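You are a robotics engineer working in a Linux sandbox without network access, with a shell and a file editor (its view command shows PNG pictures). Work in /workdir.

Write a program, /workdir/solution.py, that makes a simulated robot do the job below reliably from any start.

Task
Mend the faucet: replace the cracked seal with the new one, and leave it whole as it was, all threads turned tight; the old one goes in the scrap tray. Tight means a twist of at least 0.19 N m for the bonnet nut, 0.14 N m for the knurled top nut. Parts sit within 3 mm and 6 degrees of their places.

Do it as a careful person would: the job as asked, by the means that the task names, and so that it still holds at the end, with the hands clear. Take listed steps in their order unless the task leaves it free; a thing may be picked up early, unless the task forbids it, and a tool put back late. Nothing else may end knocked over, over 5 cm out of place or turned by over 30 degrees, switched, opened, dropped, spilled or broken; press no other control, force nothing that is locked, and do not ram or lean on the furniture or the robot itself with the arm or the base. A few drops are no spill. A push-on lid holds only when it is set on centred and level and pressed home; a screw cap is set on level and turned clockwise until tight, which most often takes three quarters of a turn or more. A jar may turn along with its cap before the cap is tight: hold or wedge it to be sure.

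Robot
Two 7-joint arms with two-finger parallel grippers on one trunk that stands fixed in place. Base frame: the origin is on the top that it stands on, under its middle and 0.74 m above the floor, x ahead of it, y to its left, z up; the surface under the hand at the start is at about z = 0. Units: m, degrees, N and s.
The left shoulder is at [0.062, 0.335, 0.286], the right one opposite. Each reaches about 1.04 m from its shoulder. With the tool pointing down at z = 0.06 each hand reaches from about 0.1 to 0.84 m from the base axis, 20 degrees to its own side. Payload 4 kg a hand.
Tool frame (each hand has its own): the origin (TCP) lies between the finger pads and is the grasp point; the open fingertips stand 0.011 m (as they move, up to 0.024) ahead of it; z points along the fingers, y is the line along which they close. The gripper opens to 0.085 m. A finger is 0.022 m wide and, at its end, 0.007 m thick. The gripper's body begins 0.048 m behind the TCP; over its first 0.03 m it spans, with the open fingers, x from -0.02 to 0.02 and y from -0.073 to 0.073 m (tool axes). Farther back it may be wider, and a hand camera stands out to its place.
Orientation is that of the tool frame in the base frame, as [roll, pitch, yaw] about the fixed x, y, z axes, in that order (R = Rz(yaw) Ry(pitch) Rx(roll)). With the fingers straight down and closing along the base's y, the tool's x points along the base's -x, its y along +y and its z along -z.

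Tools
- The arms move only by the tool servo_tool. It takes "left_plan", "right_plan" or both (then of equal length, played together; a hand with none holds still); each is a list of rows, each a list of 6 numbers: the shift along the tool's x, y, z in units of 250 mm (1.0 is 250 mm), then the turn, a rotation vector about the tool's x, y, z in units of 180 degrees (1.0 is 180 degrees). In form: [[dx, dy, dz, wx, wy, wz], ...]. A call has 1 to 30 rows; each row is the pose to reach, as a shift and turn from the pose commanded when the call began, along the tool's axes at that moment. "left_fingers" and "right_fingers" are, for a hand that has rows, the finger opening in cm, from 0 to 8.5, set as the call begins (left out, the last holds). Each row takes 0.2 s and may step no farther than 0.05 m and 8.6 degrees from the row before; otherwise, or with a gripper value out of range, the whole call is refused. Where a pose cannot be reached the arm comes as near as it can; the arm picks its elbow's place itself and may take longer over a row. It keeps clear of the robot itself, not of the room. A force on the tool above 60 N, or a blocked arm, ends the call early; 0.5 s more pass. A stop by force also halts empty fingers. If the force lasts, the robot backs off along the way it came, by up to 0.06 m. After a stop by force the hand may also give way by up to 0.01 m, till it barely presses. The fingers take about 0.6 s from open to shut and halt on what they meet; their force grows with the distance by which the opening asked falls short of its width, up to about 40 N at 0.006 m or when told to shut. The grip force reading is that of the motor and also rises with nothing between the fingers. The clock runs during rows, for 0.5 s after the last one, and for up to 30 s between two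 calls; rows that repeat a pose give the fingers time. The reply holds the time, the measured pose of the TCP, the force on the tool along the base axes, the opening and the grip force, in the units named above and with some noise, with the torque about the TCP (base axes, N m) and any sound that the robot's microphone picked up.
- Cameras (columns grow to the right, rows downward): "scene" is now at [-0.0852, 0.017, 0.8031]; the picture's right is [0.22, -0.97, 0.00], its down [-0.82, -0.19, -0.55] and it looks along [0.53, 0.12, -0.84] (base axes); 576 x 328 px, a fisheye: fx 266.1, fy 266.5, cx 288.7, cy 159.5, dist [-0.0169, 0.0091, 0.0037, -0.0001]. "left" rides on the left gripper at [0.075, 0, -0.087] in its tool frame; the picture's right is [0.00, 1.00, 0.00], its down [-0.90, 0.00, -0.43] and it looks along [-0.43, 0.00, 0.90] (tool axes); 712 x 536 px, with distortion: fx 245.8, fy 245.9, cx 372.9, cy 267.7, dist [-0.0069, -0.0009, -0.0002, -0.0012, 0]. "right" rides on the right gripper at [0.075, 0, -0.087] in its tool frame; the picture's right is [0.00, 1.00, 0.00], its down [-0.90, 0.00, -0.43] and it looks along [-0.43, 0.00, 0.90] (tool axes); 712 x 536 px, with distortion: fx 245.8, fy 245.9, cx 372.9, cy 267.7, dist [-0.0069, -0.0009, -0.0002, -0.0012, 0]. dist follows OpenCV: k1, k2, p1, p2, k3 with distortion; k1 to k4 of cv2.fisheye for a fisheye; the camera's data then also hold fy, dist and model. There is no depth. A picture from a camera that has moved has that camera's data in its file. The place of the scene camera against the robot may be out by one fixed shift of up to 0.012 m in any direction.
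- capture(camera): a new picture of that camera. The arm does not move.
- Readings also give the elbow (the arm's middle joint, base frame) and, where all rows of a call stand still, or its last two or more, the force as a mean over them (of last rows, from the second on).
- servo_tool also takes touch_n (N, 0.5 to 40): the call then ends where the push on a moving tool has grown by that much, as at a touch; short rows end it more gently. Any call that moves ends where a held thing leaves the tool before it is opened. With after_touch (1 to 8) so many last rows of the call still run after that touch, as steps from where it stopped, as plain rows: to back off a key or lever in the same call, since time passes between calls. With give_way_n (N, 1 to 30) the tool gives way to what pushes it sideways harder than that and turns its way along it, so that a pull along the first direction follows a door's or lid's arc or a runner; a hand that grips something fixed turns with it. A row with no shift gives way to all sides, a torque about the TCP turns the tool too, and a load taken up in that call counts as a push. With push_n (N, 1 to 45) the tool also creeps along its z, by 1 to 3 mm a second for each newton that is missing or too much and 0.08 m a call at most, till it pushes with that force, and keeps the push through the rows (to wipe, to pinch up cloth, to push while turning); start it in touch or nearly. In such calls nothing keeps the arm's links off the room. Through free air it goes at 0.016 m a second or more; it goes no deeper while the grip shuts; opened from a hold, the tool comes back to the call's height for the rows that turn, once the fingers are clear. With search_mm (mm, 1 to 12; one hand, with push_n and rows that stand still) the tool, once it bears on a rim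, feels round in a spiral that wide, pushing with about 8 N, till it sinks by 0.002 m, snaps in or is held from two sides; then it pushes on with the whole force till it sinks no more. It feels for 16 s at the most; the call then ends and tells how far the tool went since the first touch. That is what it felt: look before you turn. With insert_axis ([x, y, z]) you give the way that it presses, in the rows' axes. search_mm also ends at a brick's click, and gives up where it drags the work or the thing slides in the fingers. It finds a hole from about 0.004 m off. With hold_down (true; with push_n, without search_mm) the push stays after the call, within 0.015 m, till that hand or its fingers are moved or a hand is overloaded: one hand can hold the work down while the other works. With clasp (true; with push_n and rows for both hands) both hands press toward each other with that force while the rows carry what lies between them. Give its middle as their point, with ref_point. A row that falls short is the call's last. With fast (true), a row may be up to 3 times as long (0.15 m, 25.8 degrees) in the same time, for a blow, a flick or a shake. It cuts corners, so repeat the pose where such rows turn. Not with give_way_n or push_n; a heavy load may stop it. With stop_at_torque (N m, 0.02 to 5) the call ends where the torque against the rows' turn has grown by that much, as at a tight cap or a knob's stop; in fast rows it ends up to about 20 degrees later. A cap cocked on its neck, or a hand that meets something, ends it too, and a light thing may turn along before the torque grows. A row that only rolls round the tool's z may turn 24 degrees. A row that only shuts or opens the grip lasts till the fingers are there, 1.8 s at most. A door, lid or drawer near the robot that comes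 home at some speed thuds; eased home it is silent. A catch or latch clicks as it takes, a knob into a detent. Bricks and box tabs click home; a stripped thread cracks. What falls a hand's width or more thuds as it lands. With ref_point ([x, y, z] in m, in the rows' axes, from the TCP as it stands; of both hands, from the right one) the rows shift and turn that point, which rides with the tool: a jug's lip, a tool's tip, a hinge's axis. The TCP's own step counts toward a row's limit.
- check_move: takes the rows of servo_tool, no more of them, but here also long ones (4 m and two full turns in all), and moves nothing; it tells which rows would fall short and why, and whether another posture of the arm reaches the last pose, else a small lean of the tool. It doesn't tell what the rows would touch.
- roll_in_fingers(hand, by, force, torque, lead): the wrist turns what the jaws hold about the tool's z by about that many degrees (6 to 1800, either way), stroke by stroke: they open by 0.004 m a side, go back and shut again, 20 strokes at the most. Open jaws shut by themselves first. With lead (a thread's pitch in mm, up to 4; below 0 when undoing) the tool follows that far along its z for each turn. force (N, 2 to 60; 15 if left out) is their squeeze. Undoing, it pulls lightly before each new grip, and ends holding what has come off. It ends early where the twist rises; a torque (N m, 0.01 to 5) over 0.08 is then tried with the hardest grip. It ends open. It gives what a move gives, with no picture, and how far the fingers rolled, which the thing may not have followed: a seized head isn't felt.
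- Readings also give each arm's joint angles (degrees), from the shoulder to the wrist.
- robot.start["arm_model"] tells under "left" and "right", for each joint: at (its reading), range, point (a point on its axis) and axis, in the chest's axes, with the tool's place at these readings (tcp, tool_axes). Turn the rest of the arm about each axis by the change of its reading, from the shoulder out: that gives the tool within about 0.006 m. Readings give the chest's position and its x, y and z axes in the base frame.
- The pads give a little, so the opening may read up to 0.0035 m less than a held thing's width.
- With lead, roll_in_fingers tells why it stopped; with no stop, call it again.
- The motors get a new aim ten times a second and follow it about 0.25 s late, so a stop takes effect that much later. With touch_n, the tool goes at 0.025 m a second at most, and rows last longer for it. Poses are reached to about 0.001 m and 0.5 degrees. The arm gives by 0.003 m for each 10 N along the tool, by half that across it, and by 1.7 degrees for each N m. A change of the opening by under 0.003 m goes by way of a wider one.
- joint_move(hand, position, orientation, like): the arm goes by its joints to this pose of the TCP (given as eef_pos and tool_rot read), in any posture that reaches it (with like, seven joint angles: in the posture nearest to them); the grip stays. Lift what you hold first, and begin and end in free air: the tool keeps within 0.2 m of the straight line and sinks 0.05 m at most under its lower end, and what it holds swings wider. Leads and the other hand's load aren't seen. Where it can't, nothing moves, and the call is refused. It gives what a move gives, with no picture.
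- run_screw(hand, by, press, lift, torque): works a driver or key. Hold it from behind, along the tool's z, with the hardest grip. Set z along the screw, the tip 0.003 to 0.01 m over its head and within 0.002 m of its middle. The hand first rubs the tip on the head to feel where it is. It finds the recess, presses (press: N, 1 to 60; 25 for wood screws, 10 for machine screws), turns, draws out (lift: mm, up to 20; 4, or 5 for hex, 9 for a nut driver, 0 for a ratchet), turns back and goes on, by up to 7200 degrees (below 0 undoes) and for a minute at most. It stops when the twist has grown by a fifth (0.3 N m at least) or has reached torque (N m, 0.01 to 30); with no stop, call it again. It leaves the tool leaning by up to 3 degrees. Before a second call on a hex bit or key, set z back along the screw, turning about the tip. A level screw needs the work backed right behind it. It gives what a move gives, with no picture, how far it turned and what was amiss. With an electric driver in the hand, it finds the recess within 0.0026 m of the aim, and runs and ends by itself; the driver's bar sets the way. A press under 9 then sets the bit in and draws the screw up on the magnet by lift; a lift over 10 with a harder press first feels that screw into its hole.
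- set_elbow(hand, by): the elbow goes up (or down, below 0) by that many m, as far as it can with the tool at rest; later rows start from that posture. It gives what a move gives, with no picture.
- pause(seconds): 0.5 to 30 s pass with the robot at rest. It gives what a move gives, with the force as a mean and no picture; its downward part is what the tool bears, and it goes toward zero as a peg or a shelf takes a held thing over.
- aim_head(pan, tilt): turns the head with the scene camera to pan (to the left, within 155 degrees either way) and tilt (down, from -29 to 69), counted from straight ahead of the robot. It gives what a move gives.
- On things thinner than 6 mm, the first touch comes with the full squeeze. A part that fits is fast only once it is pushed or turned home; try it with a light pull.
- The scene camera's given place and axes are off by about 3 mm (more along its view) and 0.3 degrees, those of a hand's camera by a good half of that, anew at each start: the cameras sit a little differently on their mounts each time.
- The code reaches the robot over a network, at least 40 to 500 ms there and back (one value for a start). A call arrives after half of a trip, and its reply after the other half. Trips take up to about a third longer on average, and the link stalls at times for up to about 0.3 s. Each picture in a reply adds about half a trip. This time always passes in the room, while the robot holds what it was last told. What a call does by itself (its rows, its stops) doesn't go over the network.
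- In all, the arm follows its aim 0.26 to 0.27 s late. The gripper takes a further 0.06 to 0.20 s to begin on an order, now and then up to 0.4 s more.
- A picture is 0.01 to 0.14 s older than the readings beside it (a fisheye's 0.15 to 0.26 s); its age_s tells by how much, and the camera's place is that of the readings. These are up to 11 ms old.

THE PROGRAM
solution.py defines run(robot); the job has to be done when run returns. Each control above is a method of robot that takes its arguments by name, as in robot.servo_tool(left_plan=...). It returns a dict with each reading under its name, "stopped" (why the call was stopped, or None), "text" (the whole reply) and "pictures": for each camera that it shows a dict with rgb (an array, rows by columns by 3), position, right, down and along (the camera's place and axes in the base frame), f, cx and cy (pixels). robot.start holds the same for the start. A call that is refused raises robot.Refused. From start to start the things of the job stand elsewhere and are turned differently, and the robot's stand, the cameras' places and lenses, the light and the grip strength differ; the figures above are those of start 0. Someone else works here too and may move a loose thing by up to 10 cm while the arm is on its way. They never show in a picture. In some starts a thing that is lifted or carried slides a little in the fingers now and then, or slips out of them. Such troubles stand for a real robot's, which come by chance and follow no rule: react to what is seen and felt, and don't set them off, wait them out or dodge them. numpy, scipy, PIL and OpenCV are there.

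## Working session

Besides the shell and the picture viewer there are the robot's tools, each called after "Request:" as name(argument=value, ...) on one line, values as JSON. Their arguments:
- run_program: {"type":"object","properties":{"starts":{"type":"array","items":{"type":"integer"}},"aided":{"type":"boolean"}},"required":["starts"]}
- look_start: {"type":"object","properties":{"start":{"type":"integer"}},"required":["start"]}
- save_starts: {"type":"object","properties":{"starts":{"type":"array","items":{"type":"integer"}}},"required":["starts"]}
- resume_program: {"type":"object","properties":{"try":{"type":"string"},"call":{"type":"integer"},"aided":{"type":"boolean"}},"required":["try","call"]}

Start 0 reads:
time_s: 0.0
left_eef_pos: [0.3359, 0.17, 0.3819]
left_tool_rot: [-180.0, 0.0, 180.0]
left_wrist_force: [0.0, 0.2, 0.1]
left_torque: [0.02, 0.01, -0.01]
left_width: 0.0852
left_grasp_force: 0.0
left_joint angles: [23.0, 0.9, -7.0, 91.9, 0.1, 87.2, 149.9]
left_elbow: [0.0665, 0.3359, 0.7076]
right_eef_pos: [0.4461, -0.1123, 0.331]
right_tool_rot: [-180.0, 0.0, 180.0]
right_wrist_force: [-0.7, 0.2, -0.3]
right_torque: [0.01, 0.0, 0.01]
right_width: 0.0853
right_grasp_force: 0.1
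right_joint angles: [10.1, 20.7, -28.3, 79.2, 9.7, 82.5, 141.9]
right_elbow: [0.2031, -0.3109, 0.6815]
chest position: [0.0002, 0.0001, 0.2858]
chest axes: [[1.0, 0.0004, 0.0], [-0.0004, 1.0, 0.0], [0.0, 0.0, 1.0]]
head pan, tilt: [12.8, 56.8]
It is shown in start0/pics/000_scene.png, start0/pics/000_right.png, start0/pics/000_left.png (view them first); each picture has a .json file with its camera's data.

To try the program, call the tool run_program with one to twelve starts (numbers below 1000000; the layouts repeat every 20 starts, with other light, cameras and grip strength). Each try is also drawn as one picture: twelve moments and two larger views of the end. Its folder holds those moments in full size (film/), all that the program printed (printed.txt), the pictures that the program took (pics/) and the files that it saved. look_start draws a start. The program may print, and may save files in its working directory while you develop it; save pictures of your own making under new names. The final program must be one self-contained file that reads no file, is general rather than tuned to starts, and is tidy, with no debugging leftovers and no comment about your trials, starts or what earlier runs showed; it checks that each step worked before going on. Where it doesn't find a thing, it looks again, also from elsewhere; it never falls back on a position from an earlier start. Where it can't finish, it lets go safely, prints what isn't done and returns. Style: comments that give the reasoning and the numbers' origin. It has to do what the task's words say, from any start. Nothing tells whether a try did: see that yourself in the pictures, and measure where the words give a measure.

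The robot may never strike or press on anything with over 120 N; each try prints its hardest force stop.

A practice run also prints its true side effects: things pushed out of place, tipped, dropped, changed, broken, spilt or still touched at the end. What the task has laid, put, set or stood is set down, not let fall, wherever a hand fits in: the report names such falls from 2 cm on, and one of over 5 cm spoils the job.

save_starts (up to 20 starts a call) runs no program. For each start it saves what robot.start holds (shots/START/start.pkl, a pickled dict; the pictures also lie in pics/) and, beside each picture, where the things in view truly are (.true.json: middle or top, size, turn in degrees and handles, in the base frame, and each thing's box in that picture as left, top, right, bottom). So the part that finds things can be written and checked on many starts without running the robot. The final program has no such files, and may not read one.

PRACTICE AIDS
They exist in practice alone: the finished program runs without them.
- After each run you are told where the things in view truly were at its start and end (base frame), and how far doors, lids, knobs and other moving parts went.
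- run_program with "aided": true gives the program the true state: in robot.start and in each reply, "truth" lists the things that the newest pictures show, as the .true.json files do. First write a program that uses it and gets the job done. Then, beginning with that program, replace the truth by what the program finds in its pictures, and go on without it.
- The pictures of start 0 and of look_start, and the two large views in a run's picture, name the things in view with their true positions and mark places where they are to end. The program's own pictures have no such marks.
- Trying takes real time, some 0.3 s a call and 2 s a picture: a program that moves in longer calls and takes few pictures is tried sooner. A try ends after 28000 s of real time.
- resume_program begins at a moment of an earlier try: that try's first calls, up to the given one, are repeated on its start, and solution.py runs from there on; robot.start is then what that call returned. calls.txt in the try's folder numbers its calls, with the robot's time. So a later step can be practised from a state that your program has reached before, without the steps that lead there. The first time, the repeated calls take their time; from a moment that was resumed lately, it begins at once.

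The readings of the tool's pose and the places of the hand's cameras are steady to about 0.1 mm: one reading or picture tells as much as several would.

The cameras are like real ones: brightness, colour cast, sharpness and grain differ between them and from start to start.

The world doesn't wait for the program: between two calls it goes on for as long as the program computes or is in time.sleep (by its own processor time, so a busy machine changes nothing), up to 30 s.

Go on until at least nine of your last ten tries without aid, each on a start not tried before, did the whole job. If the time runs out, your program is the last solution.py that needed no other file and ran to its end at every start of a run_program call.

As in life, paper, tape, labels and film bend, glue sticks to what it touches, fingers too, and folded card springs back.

```bash
cd /workdir; ls -laR . | head -50; cat start0/pics/*.json
```

```text
.:
total 16
drwxr-xr-x  4 agent agent 4096 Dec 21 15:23 .
drwxr-xr-x 22 root  root  4096 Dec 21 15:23 ..
drwxr-xr-x  2 agent agent 4096 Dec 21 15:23 pics
drwxr-xr-x  3 agent agent 4096 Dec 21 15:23 start0

./pics:
total 8
drwxr-xr-x 2 agent agent 4096 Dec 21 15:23 .
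drwxr-xr-x 4 agent agent 4096 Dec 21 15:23 ..

./start0:
total 12
drwxr-xr-x 3 agent agent 4096 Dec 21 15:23 .
drwxr-xr-x 4 agent agent 4096 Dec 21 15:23 ..
drwxr-xr-x 2 agent agent 4096 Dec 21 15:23 pics

./start0/pics:
total 1132
drwxr-xr-x 2 agent agent   4096 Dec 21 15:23 .
drwxr-xr-x 3 agent agent   4096 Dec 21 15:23 ..
-rw-r--r-- 1 agent agent    272 Jan  1  1970 000_left.json
-rw-r--r-- 1 agent agent 433991 Jan  1  1970 000_left.png
-rw-r--r-- 1 agent agent    278 Jan  1  1970 000_right.json
-rw-r--r-- 1 agent agent 451330 Jan  1  1970 000_right.png
-rw-r--r-- 1 agent agent    275 Jan  1  1970 000_scene.json
-rw-r--r-- 1 agent agent 248777 Jan  1  1970 000_scene.png
{"position": [0.2599, 0.1706, 0.4694], "right": [-0.001, 1.0, -0.0], "down": [0.9026, 0.001, 0.4305], "along": [0.4305, 0.0004, -0.9026], "f": 245.8, "cx": 372.9, "cy": 267.7, "fy": 245.9, "dist": [-0.0069, -0.0009, -0.0002, -0.0012, 0], "model": "radial", "age_s": 0.046}{"position": [0.3705, -0.1122, 0.4184], "right": [-0.0008, 1.0, -0.0001], "down": [0.9025, 0.0008, 0.4306], "along": [0.4306, 0.0002, -0.9025], "f": 245.8, "cx": 372.9, "cy": 267.7, "fy": 245.9, "dist": [-0.0069, -0.0009, -0.0002, -0.0012, 0], "model": "radial", "age_s": 0.017}{"position": [-0.0852, 0.017, 0.8031], "right": [0.2227, -0.9749, 0.0], "down": [-0.8162, -0.1865, -0.5469], "along": [0.5332, 0.1218, -0.8372], "f": 266.1, "cx": 288.7, "cy": 159.5, "fy": 266.5, "dist": [-0.0169, 0.0091, 0.0037, -0.0001], "model": "fisheye", "age_s": 0.193}
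```

View /workdir/start0/pics/000_scene.png

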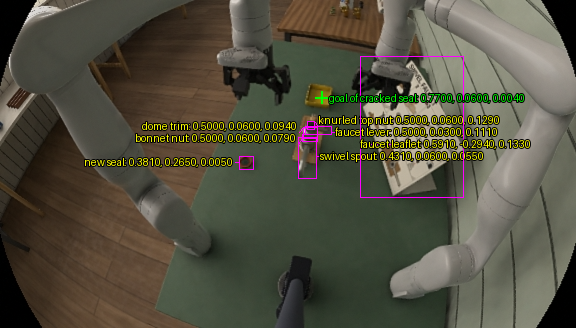

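View /workdir/start0/pics/000_right.png

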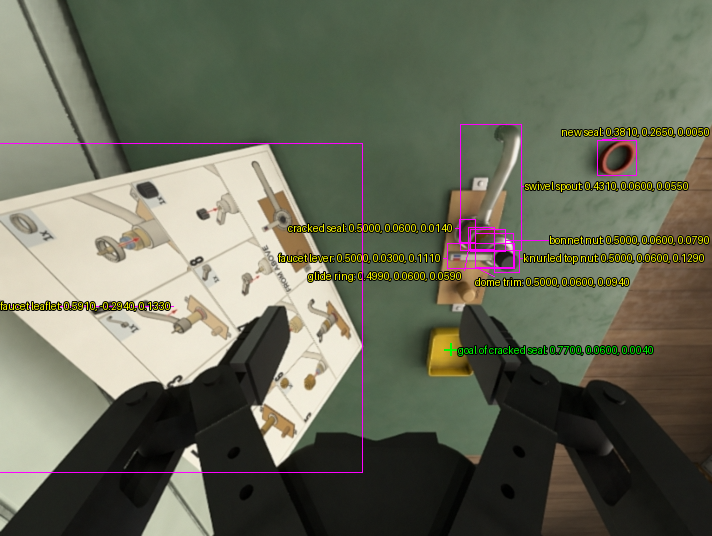

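View /workdir/start0/pics/000_left.png

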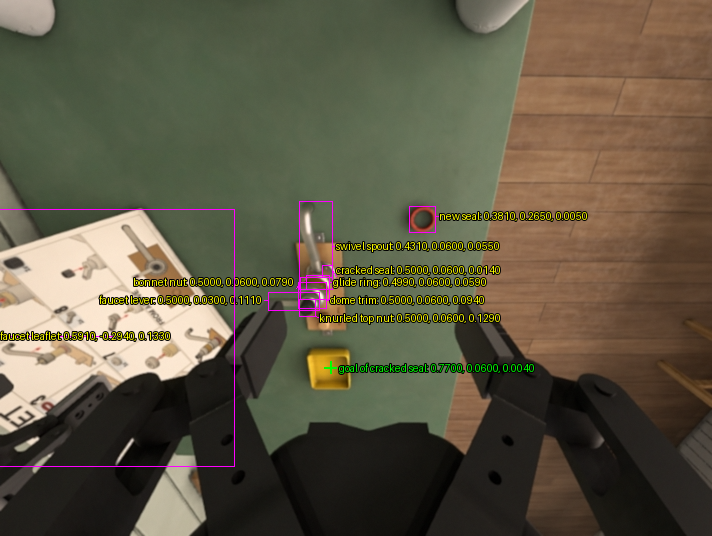

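Request:
save_starts(starts=[0,1,2,3,4,5,6,7,8,9,10,11,12,13,14,15,16,17,18,19])

```text
shots/0: start.pkl, pics/000_scene.true.json, pics/000_right.true.json, pics/000_left.true.json
shots/1: start.pkl, pics/000_scene.true.json, pics/000_right.true.json, pics/000_left.true.json
shots/2: start.pkl, pics/000_scene.true.json, pics/000_right.true.json, pics/000_left.true.json
shots/3: start.pkl, pics/000_scene.true.json, pics/000_right.true.json, pics/000_left.true.json
shots/4: start.pkl, pics/000_scene.true.json, pics/000_right.true.json, pics/000_left.true.json
shots/5: start.pkl, pics/000_scene.true.json, pics/000_right.true.json, pics/000_left.true.json
shots/6: start.pkl, pics/000_scene.true.json, pics/000_right.true.json, pics/000_left.true.json
shots/7: start.pkl, pics/000_scene.true.json, pics/000_right.true.json, pics/000_left.true.json
shots/8: start.pkl, pics/000_scene.true.json, pics/000_right.true.json, pics/000_left.true.json
shots/9: start.pkl, pics/000_scene.true.json, pics/000_right.true.json, pics/000_left.true.json
shots/10: start.pkl, pics/000_scene.true.json, pics/000_right.true.json, pics/000_left.true.json
shots/11: start.pkl, pics/000_scene.true.json, pics/000_right.true.json, pics/000_left.true.json
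shots/12: start.pkl, pics/000_scene.true.json, pics/000_right.true.json, pics/000_left.true.json
shots/13: start.pkl, pics/000_scene.true.json, pics/000_right.true.json, pics/000_left.true.json
shots/14: start.pkl, pics/000_scene.true.json, pics/000_right.true.json, pics/000_left.true.json
shots/15: start.pkl, pics/000_scene.true.json, pics/000_right.true.json, pics/000_left.true.json
shots/16: start.pkl, pics/000_scene.true.json, pics/000_right.true.json, pics/000_left.true.json
shots/17: start.pkl, pics/000_scene.true.json, pics/000_right.true.json, pics/000_left.true.json
shots/18: start.pkl, pics/000_scene.true.json, pics/000_right.true.json, pics/000_left.true.json
shots/19: start.pkl, pics/000_scene.true.json, pics/000_right.true.json, pics/000_left.true.json
```

```bash
cd /workdir; nproc; free -g; python3 -c "import cv2, scipy, numpy, sys; print(cv2.__version__, scipy.__version__, numpy.__version__, sys.version)"; pip list 2>/dev/null | head -50
```

```text
2
               total        used        free      shared  buff/cache   available
Mem:               3           0           3           0           0           3
Swap:              0           0           0
4.12.0 1.16.1 2.3.5 3.13.15 (main, Aug  5 2026, 12:25:43) [GCC 15.3.0]
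```

```bash
cd /workdir; ls -R shots/0; cat shots/0/pics/000_right.true.json; echo; python3 -c "
import pickle
s=pickle.load(open('shots/0/start.pkl','rb'))
for k,v in s.items():
    if k=='pictures':
        for c,p in v.items(): print(c,{a:(b if a!='rgb' else b.shape) for a,b in p.items()})
    else: print(k,':',v)
"
```

```text
shots/0:
pics
start.pkl

shots/0/pics:
000_left.json
000_left.png
000_left.true.json
000_right.json
000_right.png
000_right.true.json
000_scene.json
000_scene.png
000_scene.true.json
{"time_s": 0.0, "things": [{"name": "new seal", "centre": [0.381, 0.265, 0.005], "size": [0.048, 0.048, 0.01], "yaw": 137.0, "tilt": 0, "foot_top_z": [0.0, 0.01], "box": [597, 140, 636, 175]}, {"name": "swivel spout", "centre": [0.431, 0.06, 0.055], "size": [0.185, 0.049, 0.073], "yaw": -180.0, "tilt": 1, "foot_top_z": [0.017, 0.092], "box": [460, 124, 521, 250]}, {"name": "glide ring", "centre": [0.499, 0.06, 0.059], "size": [0.047, 0.047, 0.011], "yaw": -180.0, "tilt": 1, "foot_top_z": [0.053, 0.065], "box": [468, 227, 494, 249]}, {"name": "dome trim", "centre": [0.5, 0.06, 0.094], "size": [0.048, 0.048, 0.017], "yaw": -180.0, "tilt": 0, "foot_top_z": [0.086, 0.103], "box": [475, 233, 513, 267]}, {"name": "faucet lever", "centre": [0.5, 0.03, 0.111], "size": [0.023, 0.084, 0.017], "yaw": -180.0, "tilt": 1, "foot_top_z": [0.102, 0.12], "box": [447, 243, 514, 268]}, {"name": "bonnet nut", "centre": [0.5, 0.06, 0.079], "size": [0.05, 0.05, 0.028], "yaw": -180.0, "tilt": 0, "foot_top_z": [0.064, 0.093], "box": [470, 229, 505, 251]}, {"name": "knurled top nut", "centre": [0.5, 0.06, 0.129], "size": [0.024, 0.024, 0.017], "yaw": -180.0, "tilt": 0, "foot_top_z": [0.12, 0.137], "box": [494, 250, 519, 272]}, {"name": "cracked seal", "centre": [0.5, 0.06, 0.014], "size":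 [0.048, 0.048, 0.01], "yaw": -180.0, "tilt": 1, "foot_top_z": [0.009, 0.02], "box": [459, 219, 475, 242]}, {"name": "scrap tray", "top": [0.77, 0.06, 0.004], "size": [0.11, 0.09], "yaw": -180.0}, {"name": "faucet leaflet", "centre": [0.591, -0.294, 0.133], "size": [0.42, 0.193, 0.265], "yaw": -161.0, "tilt": 0, "foot_top_z": [0.0, 0.265], "box": [-6, 143, 362, 472]}]}
stopped : None
text : time_s: 0.0
left_eef_pos: [0.3359, 0.17, 0.3819]
left_tool_rot: [-180.0, 0.0, 180.0]
left_wrist_force: [0.0, 0.2, 0.1]
left_torque: [0.02, 0.01, -0.01]
left_width: 0.0852
left_grasp_force: 0.0
left_joint angles: [23.0, 0.9, -7.0, 91.9, 0.1, 87.2, 149.9]
left_elbow: [0.0665, 0.3359, 0.7076]
right_eef_pos: [0.4461, -0.1123, 0.331]
right_tool_rot: [-180.0, 0.0, 180.0]
right_wrist_force: [-0.7, 0.2, -0.3]
right_torque: [0.01, 0.0, 0.01]
right_width: 0.0853
right_grasp_force: 0.1
right_joint angles: [10.1, 20.7, -28.3, 79.2, 9.7, 82.5, 141.9]
right_elbow: [0.2031, -0.3109, 0.6815]
chest position: [0.0002, 0.0001, 0.2858]
chest axes: [[1.0, 0.0004, 0.0], [-0.0004, 1.0, 0.0], [0.0, 0.0, 1.0]]
head pan, tilt: [12.8, 56.8]
time_s : 0.0
left_eef_pos : [0.3359, 0.17, 0.3819]
left_tool_rot : [-180.0, 0.0, 180.0]
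left_wrist_force : [0.0, 0.2, 0.1]
left_torque : [0.02, 0.01, -0.01]
left_width : 0.0852
left_grasp_force : 0.0
left_joint angles : [23.0, 0.9, -7.0, 91.9, 0.1, 87.2, 149.9]
left_elbow : [0.0665, 0.3359, 0.7076]
right_eef_pos : [0.4461, -0.1123, 0.331]
right_tool_rot : [-180.0, 0.0, 180.0]
right_wrist_force : [-0.7, 0.2, -0.3]
right_torque : [0.01, 0.0, 0.01]
right_width : 0.0853
right_grasp_force : 0.1
right_joint angles : [10.1, 20.7, -28.3, 79.2, 9.7, 82.5, 141.9]
right_elbow : [0.2031, -0.3109, 0.6815]
chest position : [0.0002, 0.0001, 0.2858]
chest axes : [[1.0, 0.0004, 0.0], [-0.0004, 1.0, 0.0], [0.0, 0.0, 1.0]]
head pan, tilt : [12.8, 56.8]
scene {'position': array([-0.0852,  0.017 ,  0.8031]), 'right': array([ 0.2227, -0.9749,  0.    ]), 'down': array([-0.8162, -0.1865, -0.5469]), 'along': array([ 0.5332,  0.1218, -0.8372]), 'f': 266.1, 'cx': 288.7, 'cy': 159.5, 'fy': 266.5, 'dist': array([-0.0169,  0.0091,  0.0037, -0.0001]), 'model': 'fisheye', 'age_s': 0.193, 'rgb': (328, 576, 3)}
right {'position': array([ 0.3705, -0.1122,  0.4184]), 'right': array([-8.e-04,  1.e+00, -1.e-04]), 'down': array([9.025e-01, 8.000e-04, 4.306e-01]), 'along': array([ 4.306e-01,  2.000e-04, -9.025e-01]), 'f': 245.8, 'cx': 372.9, 'cy': 267.7, 'fy': 245.9, 'dist': array([-0.0069, -0.0009, -0.0002, -0.0012,  0.    ]), 'model': 'radial', 'age_s': 0.017, 'rgb': (536, 712, 3)}
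left {'position': array([0.2599, 0.1706, 0.4694]), 'right': array([-0.001,  1.   , -0.   ]), 'down': array([0.9026, 0.001 , 0.4305]), 'along': array([ 4.305e-01,  4.000e-04, -9.026e-01]), 'f': 245.8, 'cx': 372.9, 'cy': 267.7, 'fy': 245.9, 'dist': array([-0.0069, -0.0009, -0.0002, -0.0012,  0.    ]), 'model': 'radial', 'age_s': 0.046, 'rgb': (536, 712, 3)}
arm_model : {'left': {'at': [23.01, 0.88, -7.04, 91.89, 0.11, 87.24, 149.92], 'range': [[-175.0, 175.0], [-126.0, 126.0], [-175.0, 175.0], [2.0, 145.0], [-175.0, 175.0], [-117.0, 117.0], [-175.0, 175.0]], 'point': [[0.06, 0.33, -0.1283], [0.0621, 0.3349, 0.0], [0.0676, 0.3396, 0.2104], [0.0673, 0.3328, 0.4208], [0.2443, 0.223, 0.4108], [0.3358, 0.1699, 0.4057], [0.3357, 0.1697, 0.2382]], 'axis': [[0.0, 0.0, -1.0], [0.3909, 0.9204, 0.0], [0.0141, -0.006, 0.9999], [0.5008, 0.8656, -0.0019], [0.8645, -0.5003, -0.048], [0.5008, 0.8655, 0.0], [0.0, 0.0, -1.0]], 'slides': [False, False, False, False, False, False, False], 'tcp': [0.3357, 0.1697, 0.0962], 'tool_axes': [[-1.0, -0.0004, 0.0], [-0.0004, 1.0, 0.0], [0.0, 0.0, -1.0]]}, 'right': {'at': [10.14, 20.7, -28.3, 79.19, 9.74, 82.5, 141.86], 'range': [[-175.0, 175.0], [-126.0, 126.0], [-175.0, 175.0], [2.0, 145.0], [-175.0, 175.0], [-117.0, 117.0], [-175.0, 175.0]], 'point': [[0.06, -0.33, -0.1283], [0.0609, -0.3353, 0.0], [0.1353, -0.3285, 0.1968], [0.2047, -0.3103, 0.3947], [0.3634, -0.1776, 0.3686], [0.4459, -0.1126, 0.3548], [0.4458, -0.1124, 0.1874]], 'axis': [[0.0, 0.0, 1.0], [-0.1761, 0.9844, 0.0], [-0.348, -0.0623, -0.9354], [-0.5917, 0.7886, 0.1676], [-0.7796, -0.6126, 0.1302], [-0.6179, 0.7863, -0.0001], [-0.0003, -0.0001, 1.0]], 'slides': [False, False, False, False, False, False, False], 'tcp': [0.4459, -0.1124, 0.0453], 'tool_axes': [[-1.0, -0.0003, -0.0003], [-0.0003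, 1.0, 0.0001], [0.0003, 0.0001, -1.0]]}}
```

```bash
cd /workdir; python3 -c "
from PIL import Image
for cam,(w,h),cols in (('scene',(576,328),3),):
  for part in (0,1):
    ids=range(part*10,part*10+10)
    im=Image.new('RGB',(w*cols,h*4))
    for k,i in enumerate(ids):
        im.paste(Image.open(f'shots/{i}/pics/000_{cam}.png'),((k%cols)*w,(k//cols)*h))
    im.save(f'pics/all_{cam}{part}.png')
"
```

```text
(no output)
```

View /workdir/pics/all_scene0.png

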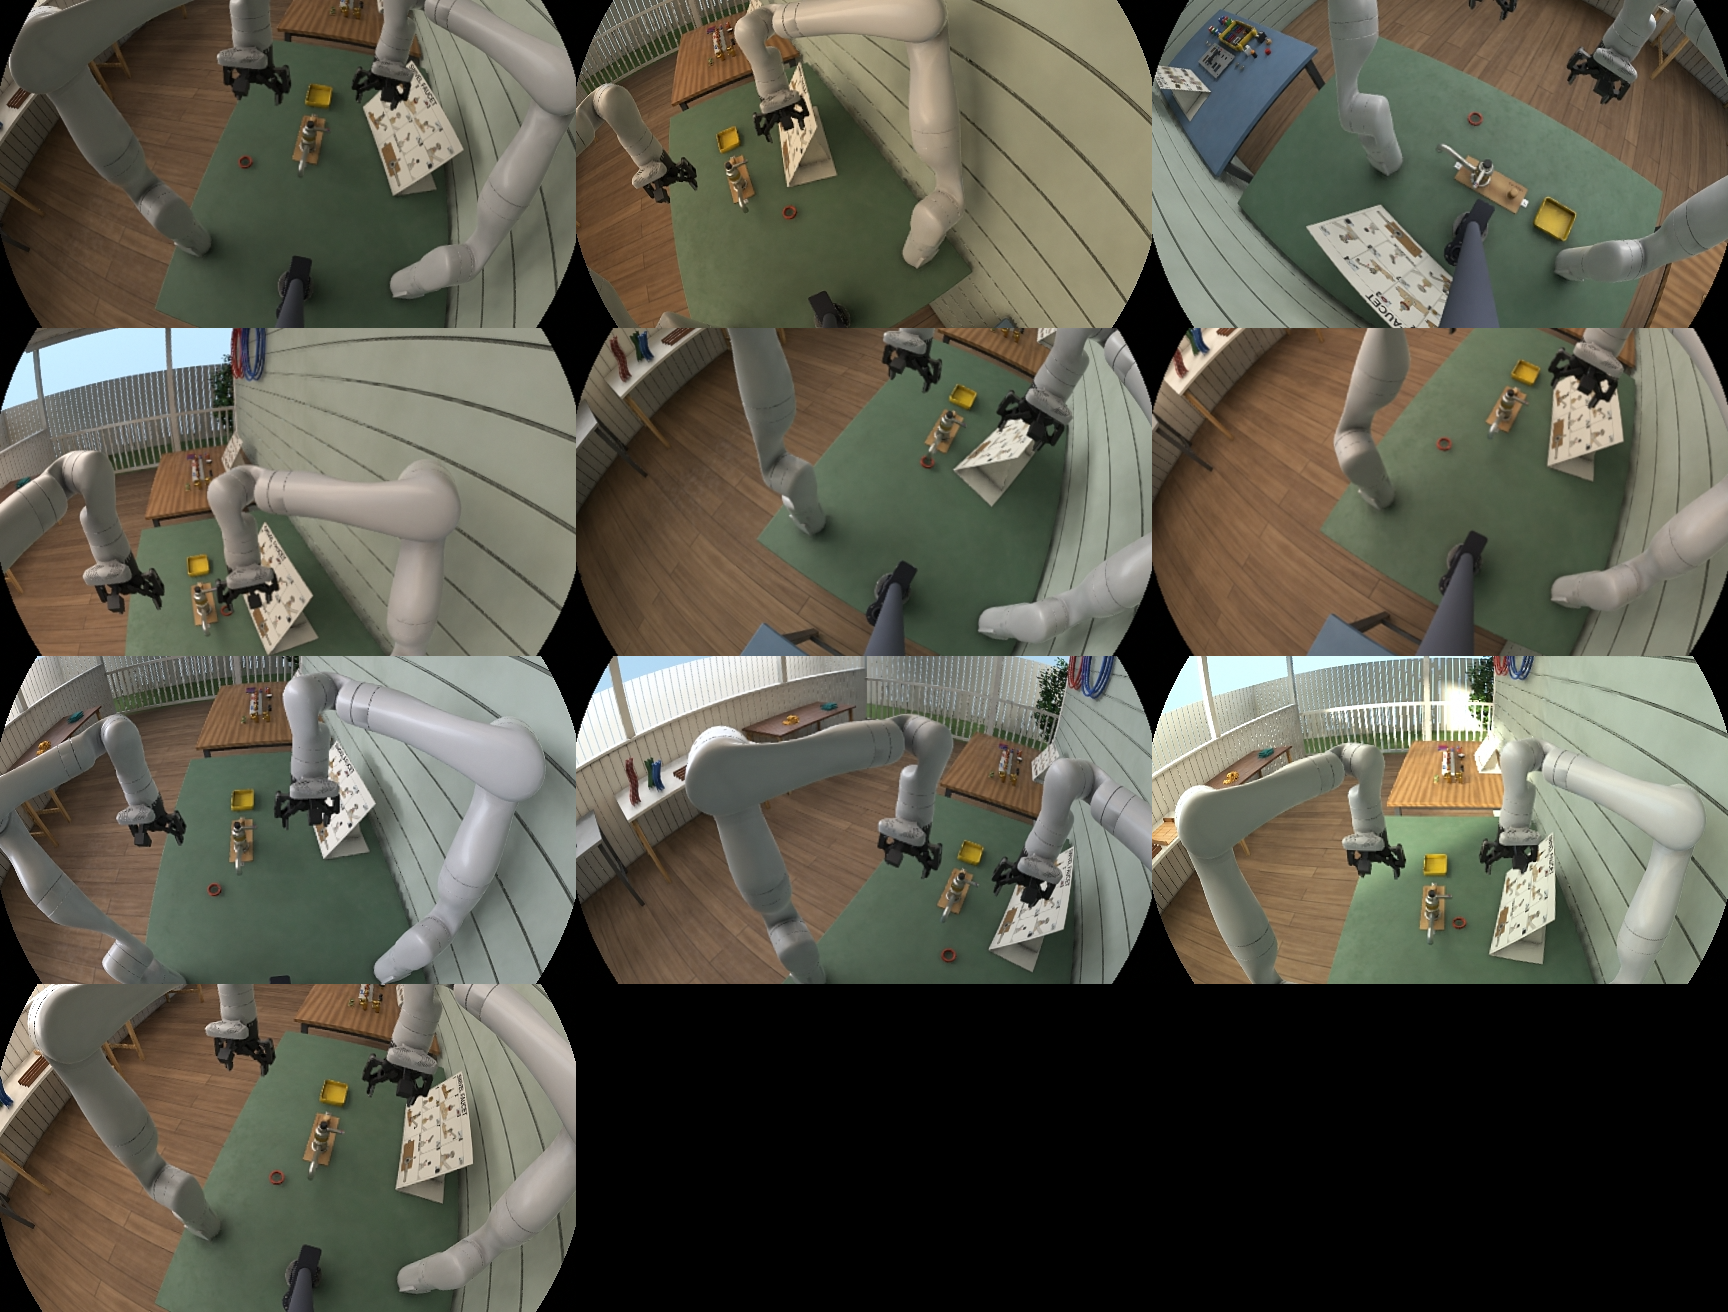

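```bash
cd /workdir; python3 -c "
import json,pickle
for i in range(20):
    T={}
    for c in ('scene','left','right'):
        for t in json.load(open(f'shots/{i}/pics/000_{c}.true.json'))['things']: T[t['name']]=t
    s=pickle.load(open(f'shots/{i}/start.pkl','rb'))
    print(i, 'L',s['left_eef_pos'],'R',s['right_eef_pos'], s['head pan, tilt'], s['chest position'])
    for n in ('knurled top nut','faucet lever','swivel spout','new seal','scrap tray','faucet leaflet'):
        t=T.get(n)
        if t: print('    ',n,t.get('centre',t.get('top')),t['size'],t['yaw'])
    ex=set(T)-{'knurled top nut','faucet lever','swivel spout','new seal','scrap tray','faucet leaflet','glide ring','dome trim','bonnet nut','cracked seal'}
    if ex: print('  EXTRA',ex)
"
```

```text
0 L [0.3359, 0.17, 0.3819] R [0.4461, -0.1123, 0.331] [12.8, 56.8] [0.0002, 0.0001, 0.2858]
     knurled top nut [0.5, 0.06, 0.129] [0.024, 0.024, 0.017] -180.0
     faucet lever [0.5, 0.03, 0.111] [0.023, 0.084, 0.017] -180.0
     swivel spout [0.431, 0.06, 0.055] [0.185, 0.049, 0.073] -180.0
     new seal [0.381, 0.265, 0.005] [0.048, 0.048, 0.01] 137.0
     scrap tray [0.77, 0.06, 0.004] [0.11, 0.09] -180.0
     faucet leaflet [0.591, -0.294, 0.133] [0.42, 0.193, 0.265] -161.0
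1 L [0.4024, 0.2222, 0.312] R [0.4463, -0.1106, 0.3133] [-30.0, 51.3] [0.0, -0.0002, 0.2857]
     knurled top nut [0.6, 0.11, 0.129] [0.024, 0.024, 0.017] -180.0
     faucet lever [0.6, 0.08, 0.111] [0.023, 0.084, 0.017] -180.0
     swivel spout [0.531, 0.11, 0.055] [0.185, 0.049, 0.073] -180.0
     new seal [0.395, -0.03, 0.005] [0.048, 0.048, 0.01] 64.0
     scrap tray [0.87, 0.11, 0.004] [0.11, 0.09] -180.0
     faucet leaflet [0.684, -0.199, 0.133] [0.42, 0.193, 0.265] 168.0
2 L [0.4857, 0.2437, 0.3305] R [0.3672, -0.0825, 0.3423] [31.3, 68.8] [0.0001, -0.0002, 0.2858]
     knurled top nut [0.16, 0.05, 0.129] [0.024, 0.024, 0.017] 90.0
     faucet lever [0.13, 0.05, 0.111] [0.023, 0.084, 0.017] 90.0
     swivel spout [0.16, 0.119, 0.055] [0.185, 0.049, 0.073] 90.0
     new seal [0.335, 0.164, 0.005] [0.048, 0.048, 0.01] -7.0
     scrap tray [0.16, -0.22, 0.013] [0.12, 0.1, 0.026] 90.0
3 L [0.3396, 0.1614, 0.4186] R [0.3652, -0.0905, 0.3348] [-20.4, 25.8] [0.0, 0.0001, 0.2858]
     knurled top nut [0.65, 0.06, 0.129] [0.024, 0.024, 0.017] -180.0
     faucet lever [0.65, 0.03, 0.111] [0.023, 0.084, 0.017] 180.0
     swivel spout [0.581, 0.06, 0.055] [0.185, 0.049, 0.073] -180.0
     new seal [0.624, -0.03, 0.005] [0.048, 0.048, 0.01] 77.0
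     scrap tray [0.92, 0.06, 0.004] [0.11, 0.09] -180.0
     faucet leaflet [0.598, -0.21, 0.133] [0.42, 0.193, 0.265] -177.0
4 L [0.4069, 0.214, 0.361] R [0.3667, -0.0833, 0.3936] [31.5, 62.2] [-0.0001, -0.0002, 0.2859]
     knurled top nut [0.6, 0.11, 0.129] [0.024, 0.024, 0.017] -180.0
     faucet lever [0.6, 0.08, 0.111] [0.023, 0.084, 0.017] 180.0
     swivel spout [0.531, 0.11, 0.055] [0.185, 0.049, 0.073] -180.0
     new seal [0.455, 0.11, 0.005] [0.048, 0.048, 0.01] -116.0
     scrap tray [0.87, 0.11, 0.004] [0.11, 0.09] -180.0
     faucet leaflet [0.65, -0.144, 0.133] [0.42, 0.193, 0.265] 162.0
5 L [0.5075, 0.3686, 0.3303] R [0.3728, -0.0491, 0.3965] [29.3, 68.0] [-0.0001, 0.0001, 0.2859]
     knurled top nut [0.55, 0.11, 0.129] [0.024, 0.024, 0.017] -180.0
     faucet lever [0.55, 0.08, 0.111] [0.023, 0.084, 0.017] -180.0
     swivel spout [0.481, 0.11, 0.055] [0.185, 0.049, 0.073] -180.0
     new seal [0.32, 0.242, 0.005] [0.048, 0.048, 0.01] 45.0
     scrap tray [0.82, 0.11, 0.004] [0.11, 0.09] -180.0
     faucet leaflet [0.651, -0.162, 0.133] [0.42, 0.193, 0.265] -168.0
6 L [0.371, 0.2722, 0.3255] R [0.3644, -0.0941, 0.3657] [-5.4, 44.8] [-0.0001, -0.0001, 0.2857]
     faucet lever [0.6, 0.08, 0.111] [0.023, 0.084, 0.017] 180.0
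     swivel spout [0.531, 0.11, 0.055] [0.185, 0.049, 0.073] -180.0
     new seal [0.411, 0.207, 0.005] [0.048, 0.048, 0.01] 175.0
     scrap tray [0.87, 0.11, 0.004] [0.11, 0.09] -180.0
7 L [0.3275, 0.1846, 0.3735] R [0.3664, -0.0845, 0.3665] [31.1, 36.7] [-0.0, -0.0001, 0.2858]
     knurled top nut [0.6, 0.06, 0.129] [0.024, 0.024, 0.017] -180.0
     faucet lever [0.6, 0.03, 0.111] [0.023, 0.084, 0.017] 180.0
     swivel spout [0.531, 0.06, 0.055] [0.185, 0.049, 0.073] -180.0
     new seal [0.353, -0.009, 0.005] [0.048, 0.048, 0.01] 116.0
     scrap tray [0.87, 0.06, 0.004] [0.11, 0.09] -180.0
     faucet leaflet [0.625, -0.262, 0.133] [0.42, 0.193, 0.265] 172.0
8 L [0.4206, 0.1858, 0.3523] R [0.4358, -0.1468, 0.3582] [1.5, 32.6] [0.0, 0.0, 0.2859]
     knurled top nut [0.55, 0.06, 0.129] [0.024, 0.024, 0.017] -180.0
     faucet lever [0.55, 0.03, 0.111] [0.023, 0.084, 0.017] 180.0
     swivel spout [0.481, 0.06, 0.055] [0.185, 0.049, 0.073] -180.0
     new seal [0.51, -0.04, 0.005] [0.048, 0.048, 0.01] 64.0
     scrap tray [0.82, 0.06, 0.004] [0.11, 0.09] -180.0
     faucet leaflet [0.546, -0.292, 0.133] [0.42, 0.193, 0.265] 163.0
9 L [0.3766, 0.2639, 0.3757] R [0.3662, -0.0857, 0.3948] [16.3, 56.4] [-0.0001, -0.0, 0.2859]
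     knurled top nut [0.45, 0.06, 0.129] [0.024, 0.024, 0.017] -180.0
     faucet lever [0.45, 0.03, 0.111] [0.023, 0.084, 0.017] 180.0
     swivel spout [0.381, 0.06, 0.055] [0.185, 0.049, 0.073] -180.0
     new seal [0.287, 0.17, 0.005] [0.048, 0.048, 0.01] -154.0
     scrap tray [0.72, 0.06, 0.004] [0.11, 0.09] -180.0
     faucet leaflet [0.557, -0.343, 0.133] [0.42, 0.193, 0.265] 176.0
10 L [0.3267, 0.1868, 0.3806] R [0.4395, -0.1347, 0.3158] [31.7, 68.8] [-0.0001, -0.0002, 0.2857]
     knurled top nut [0.5, 0.06, 0.129] [0.024, 0.024, 0.017] -180.0
     faucet lever [0.5, 0.03, 0.111] [0.023, 0.084, 0.017] -180.0
     swivel spout [0.431, 0.06, 0.055] [0.185, 0.049, 0.073] -180.0
     new seal [0.354, 0.123, 0.005] [0.048, 0.048, 0.01] 105.0
     scrap tray [0.77, 0.06, 0.004] [0.11, 0.09] -180.0
     faucet leaflet [0.578, -0.212, 0.133] [0.42, 0.193, 0.265] 171.0
11 L [0.4183, 0.1906, 0.3589] R [0.3653, -0.0898, 0.3399] [-19.0, 53.5] [-0.0, 0.0001, 0.2855]
     knurled top nut [0.45, 0.06, 0.129] [0.024, 0.024, 0.017] -180.0
     faucet lever [0.45, 0.03, 0.111] [0.023, 0.084, 0.017] 180.0
     swivel spout [0.381, 0.06, 0.055] [0.185, 0.049, 0.073] -180.0
     new seal [0.292, 0.019, 0.005] [0.048, 0.048, 0.01] -138.0
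     scrap tray [0.72, 0.06, 0.004] [0.11, 0.09] -180.0
     faucet leaflet [0.554, -0.311, 0.133] [0.42, 0.193, 0.265] 180.0
12 L [0.4278, 0.1682, 0.347] R [0.3633, -0.098, 0.3632] [22.2, 41.4] [0.0, 0.0, 0.2858]
     knurled top nut [0.55, 0.06, 0.129] [0.024, 0.024, 0.017] -180.0
     faucet lever [0.55, 0.03, 0.111] [0.023, 0.084, 0.017] 180.0
     swivel spout [0.481, 0.06, 0.055] [0.185, 0.049, 0.073] -180.0
     new seal [0.5, -0.125, 0.005] [0.048, 0.048, 0.01] 7.0
     scrap tray [0.82, 0.06, 0.004] [0.11, 0.09] -180.0
     faucet leaflet [0.625, -0.307, 0.133] [0.42, 0.193, 0.265] -171.0
13 L [0.4023, 0.2225, 0.3914] R [0.4438, -0.1208, 0.3219] [9.1, 34.1] [0.0001, -0.0, 0.2857]
     knurled top nut [0.65, 0.06, 0.129] [0.024, 0.024, 0.017] -180.0
     faucet lever [0.65, 0.03, 0.111] [0.023, 0.084, 0.017] -180.0
     swivel spout [0.581, 0.06, 0.055] [0.185, 0.049, 0.073] -180.0
     new seal [0.368, 0.034, 0.005] [0.048, 0.048, 0.01] 13.0
     scrap tray [0.92, 0.06, 0.004] [0.11, 0.09] -180.0
     faucet leaflet [0.568, -0.172, 0.133] [0.42, 0.193, 0.265] -171.0
14 L [0.3862, 0.25, 0.3897] R [0.3717, -0.0583, 0.3625] [16.3, 47.5] [0.0001, -0.0001, 0.2858]
     knurled top nut [0.55, 0.11, 0.129] [0.024, 0.024, 0.017] -180.0
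     faucet lever [0.55, 0.08, 0.111] [0.023, 0.084, 0.017] -180.0
     swivel spout [0.481, 0.11, 0.055] [0.185, 0.049, 0.073] -180.0
     new seal [0.571, 0.309, 0.005] [0.048, 0.048, 0.01] -97.0
     scrap tray [0.82, 0.11, 0.004] [0.11, 0.09] -180.0
     faucet leaflet [0.552, -0.257, 0.133] [0.42, 0.193, 0.265] -165.0
15 L [0.3408, 0.1593, 0.4022] R [0.3547, -0.1254, 0.3768] [17.8, 46.2] [0.0001, 0.0001, 0.2859]
     knurled top nut [0.65, 0.06, 0.129] [0.024, 0.024, 0.017] -180.0
     faucet lever [0.65, 0.03, 0.111] [0.023, 0.084, 0.017] -180.0
     swivel spout [0.581, 0.06, 0.055] [0.185, 0.049, 0.073] -180.0
     new seal [0.505, 0.18, 0.005] [0.048, 0.048, 0.01] 93.0
     scrap tray [0.92, 0.06, 0.004] [0.11, 0.09] -180.0
     faucet leaflet [0.621, -0.302, 0.133] [0.42, 0.193, 0.265] -170.0
16 L [0.314, 0.2071, 0.4184] R [0.3669, -0.0835, 0.3807] [-9.6, 46.6] [0.0, -0.0001, 0.2859]
     knurled top nut [0.65, 0.11, 0.129] [0.024, 0.024, 0.017] -180.0
     faucet lever [0.65, 0.08, 0.111] [0.023, 0.084, 0.017] 180.0
     swivel spout [0.581, 0.11, 0.055] [0.185, 0.049, 0.073] -180.0
     new seal [0.449, 0.231, 0.005] [0.048, 0.048, 0.01] 141.0
     scrap tray [0.92, 0.11, 0.004] [0.11, 0.09] -180.0
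     faucet leaflet [0.54, -0.163, 0.133] [0.42, 0.193, 0.265] -179.0
17 L [0.3806, 0.2584, 0.3153] R [0.4527, -0.0799, 0.3523] [3.8, 36.6] [-0.0001, -0.0, 0.2857]
     knurled top nut [0.45, 0.06, 0.129] [0.024, 0.024, 0.017] -180.0
     faucet lever [0.45, 0.03, 0.111] [0.023, 0.084, 0.017] 180.0
     swivel spout [0.381, 0.06, 0.055] [0.185, 0.049, 0.073] -180.0
     new seal [0.297, 0.125, 0.005] [0.048, 0.048, 0.01] -107.0
     scrap tray [0.72, 0.06, 0.004] [0.11, 0.09] -180.0
     faucet leaflet [0.543, -0.176, 0.133] [0.42, 0.193, 0.265] -174.0
18 L [0.4534, 0.3, 0.3165] R [0.3661, -0.0872, 0.3901] [26.6, 34.2] [-0.0001, -0.0, 0.2858]
     knurled top nut [0.6, 0.11, 0.129] [0.024, 0.024, 0.017] -180.0
     faucet lever [0.6, 0.08, 0.111] [0.023, 0.084, 0.017] 180.0
     swivel spout [0.531, 0.11, 0.055] [0.185, 0.049, 0.073] -180.0
     new seal [0.335, 0.125, 0.005] [0.048, 0.048, 0.01] 52.0
     scrap tray [0.87, 0.11, 0.004] [0.11, 0.09] -180.0
     faucet leaflet [0.626, -0.196, 0.133] [0.42, 0.193, 0.265] 168.0
19 L [0.3849, 0.2516, 0.3766] R [0.3597, -0.1101, 0.3677] [-10.8, 29.9] [0.0001, -0.0001, 0.2858]
     knurled top nut [0.55, 0.06, 0.129] [0.024, 0.024, 0.017] -180.0
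     faucet lever [0.55, 0.03, 0.111] [0.023, 0.084, 0.017] 180.0
     swivel spout [0.481, 0.06, 0.055] [0.185, 0.049, 0.073] -180.0
     new seal [0.408, 0.052, 0.005] [0.048, 0.048, 0.01] 139.0
     scrap tray [0.82, 0.06, 0.004] [0.11, 0.09] -180.0
     faucet leaflet [0.491, -0.194, 0.133] [0.42, 0.193, 0.265] 159.0
```

View /workdir/pics/all_scene1.png

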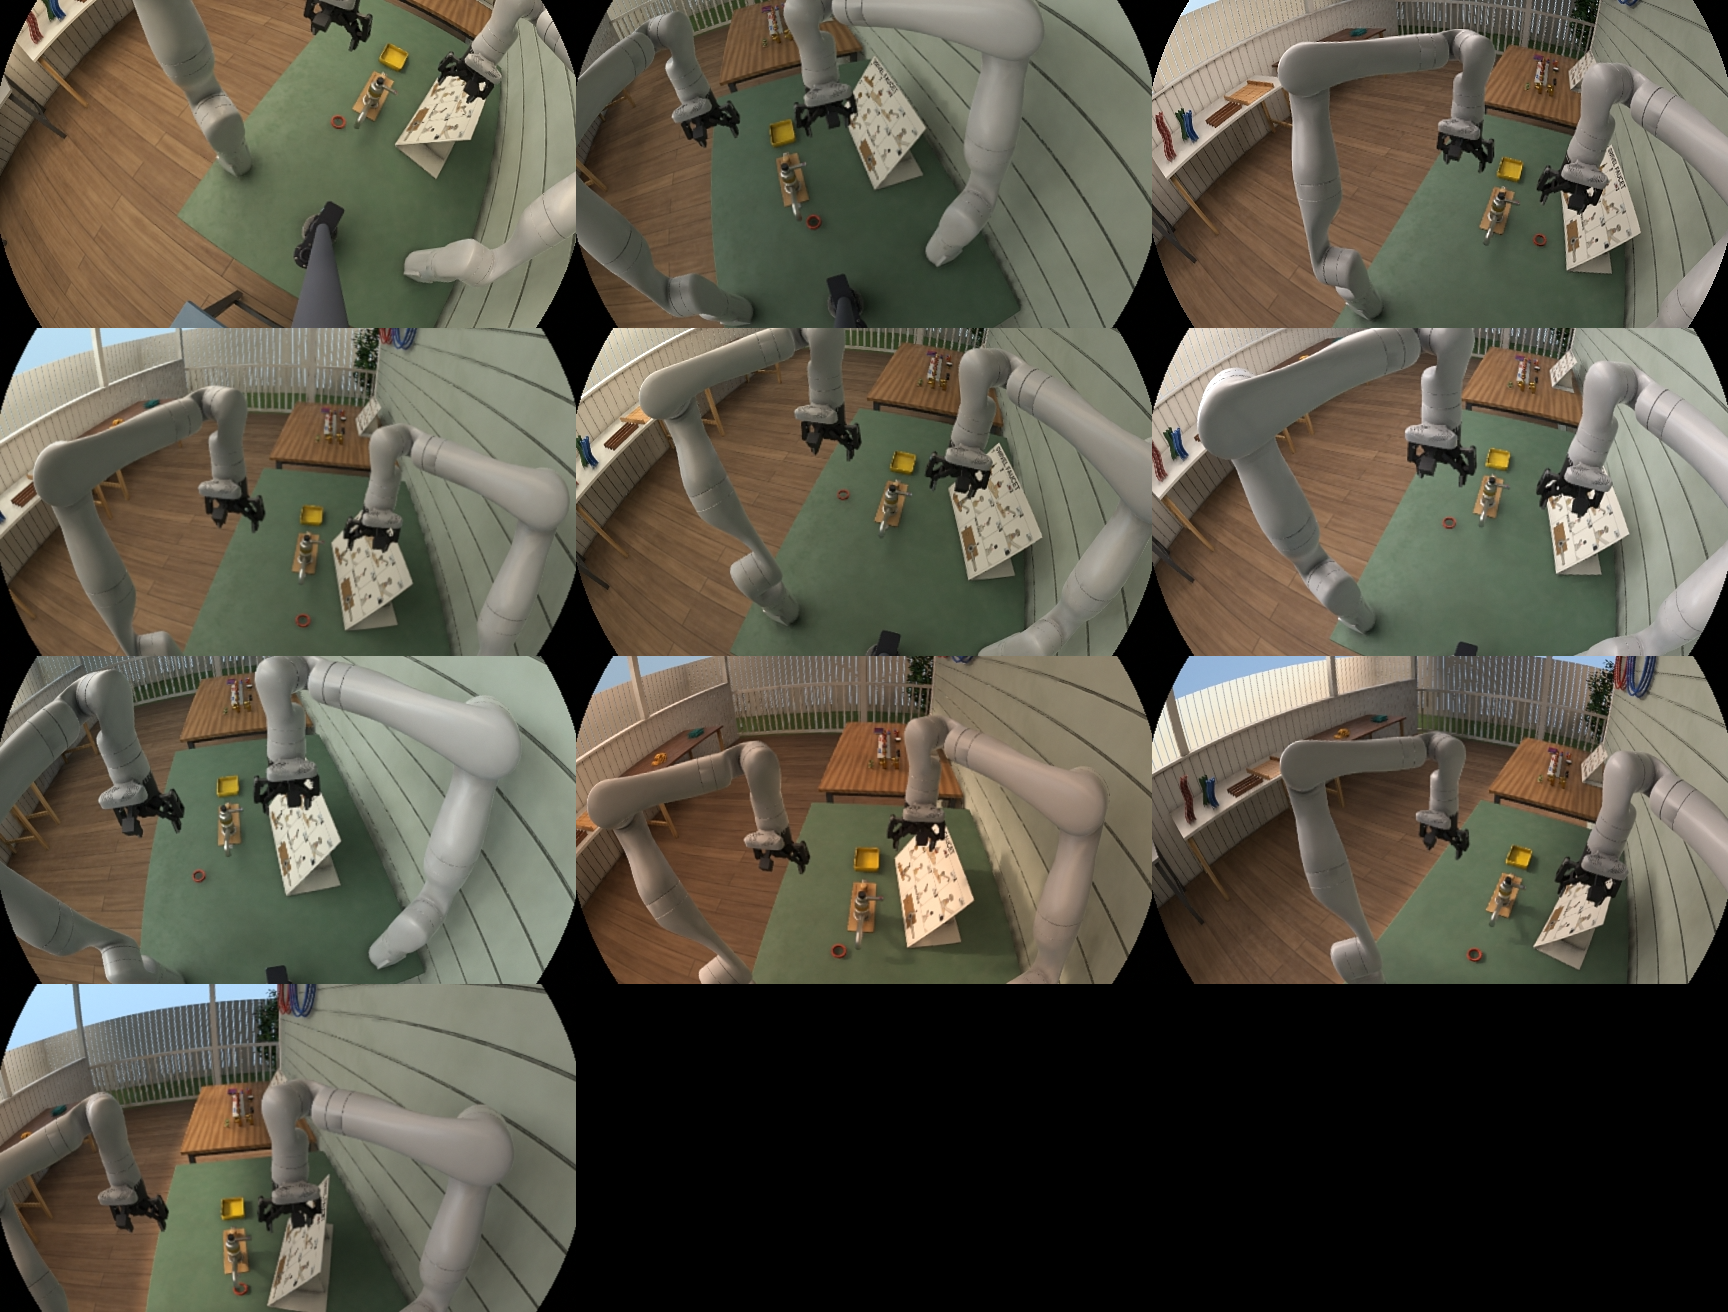

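```bash
cd /workdir; python3 -c "
from PIL import Image
im=Image.open('shots/0/pics/000_right.png').crop((400,100,660,400)).resize((1040,1200),Image.LANCZOS); im.save('pics/a.png')
"; cat shots/2/pics/000_scene.true.json
```

```text
{"time_s": 0.0, "things": [{"name": "new seal", "centre": [0.335, 0.164, 0.005], "size": [0.048, 0.048, 0.01], "yaw": -7.0, "tilt": 0, "foot_top_z": [0.0, 0.01], "box": [316, 112, 331, 126]}, {"name": "swivel spout", "centre": [0.16, 0.119, 0.055], "size": [0.185, 0.049, 0.073], "yaw": 90.0, "tilt": 1, "foot_top_z": [0.017, 0.092], "box": [284, 144, 337, 184]}, {"name": "glide ring", "centre": [0.16, 0.051, 0.059], "size": [0.047, 0.047, 0.011], "yaw": 90.0, "tilt": 1, "foot_top_z": [0.053, 0.065]}, {"name": "dome trim", "centre": [0.16, 0.05, 0.094], "size": [0.048, 0.048, 0.017], "yaw": 90.0, "tilt": 0, "foot_top_z": [0.086, 0.103], "box": [325, 161, 342, 178]}, {"name": "faucet lever", "centre": [0.13, 0.05, 0.111], "size": [0.023, 0.084, 0.017], "yaw": 90.0, "tilt": 1, "foot_top_z": [0.102, 0.12], "box": [321, 161, 340, 189]}, {"name": "bonnet nut", "centre": [0.16, 0.05, 0.079], "size": [0.05, 0.05, 0.028], "yaw": 90.0, "tilt": 0, "foot_top_z": [0.064, 0.093]}, {"name": "knurled top nut", "centre": [0.16, 0.05, 0.129], "size": [0.024, 0.024, 0.017], "yaw": 90.0, "tilt": 0, "foot_top_z": [0.12, 0.137], "box": [331, 160, 340, 170]}, {"name": "cracked seal", "centre": [0.16, 0.05, 0.014], "size": [0.048, 0.048, 0.01], "yaw": 90.0, "tilt": 1, "foot_top_z": [0.009, 0.02]}, {"name": "scrap tray", "top": [0.16, -0.22, 0.004], "size": [0.11, 0.09], "yaw": 90.0}, {"name": "scrap tray", "centre": [0.16, -0.22, 0.013], "size": [0.12, 0.1, 0.026], "yaw": 90.0, "tilt": 0, "foot_top_z": [0.0, 0.026], "box": [380, 196, 425, 243]}]}
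```

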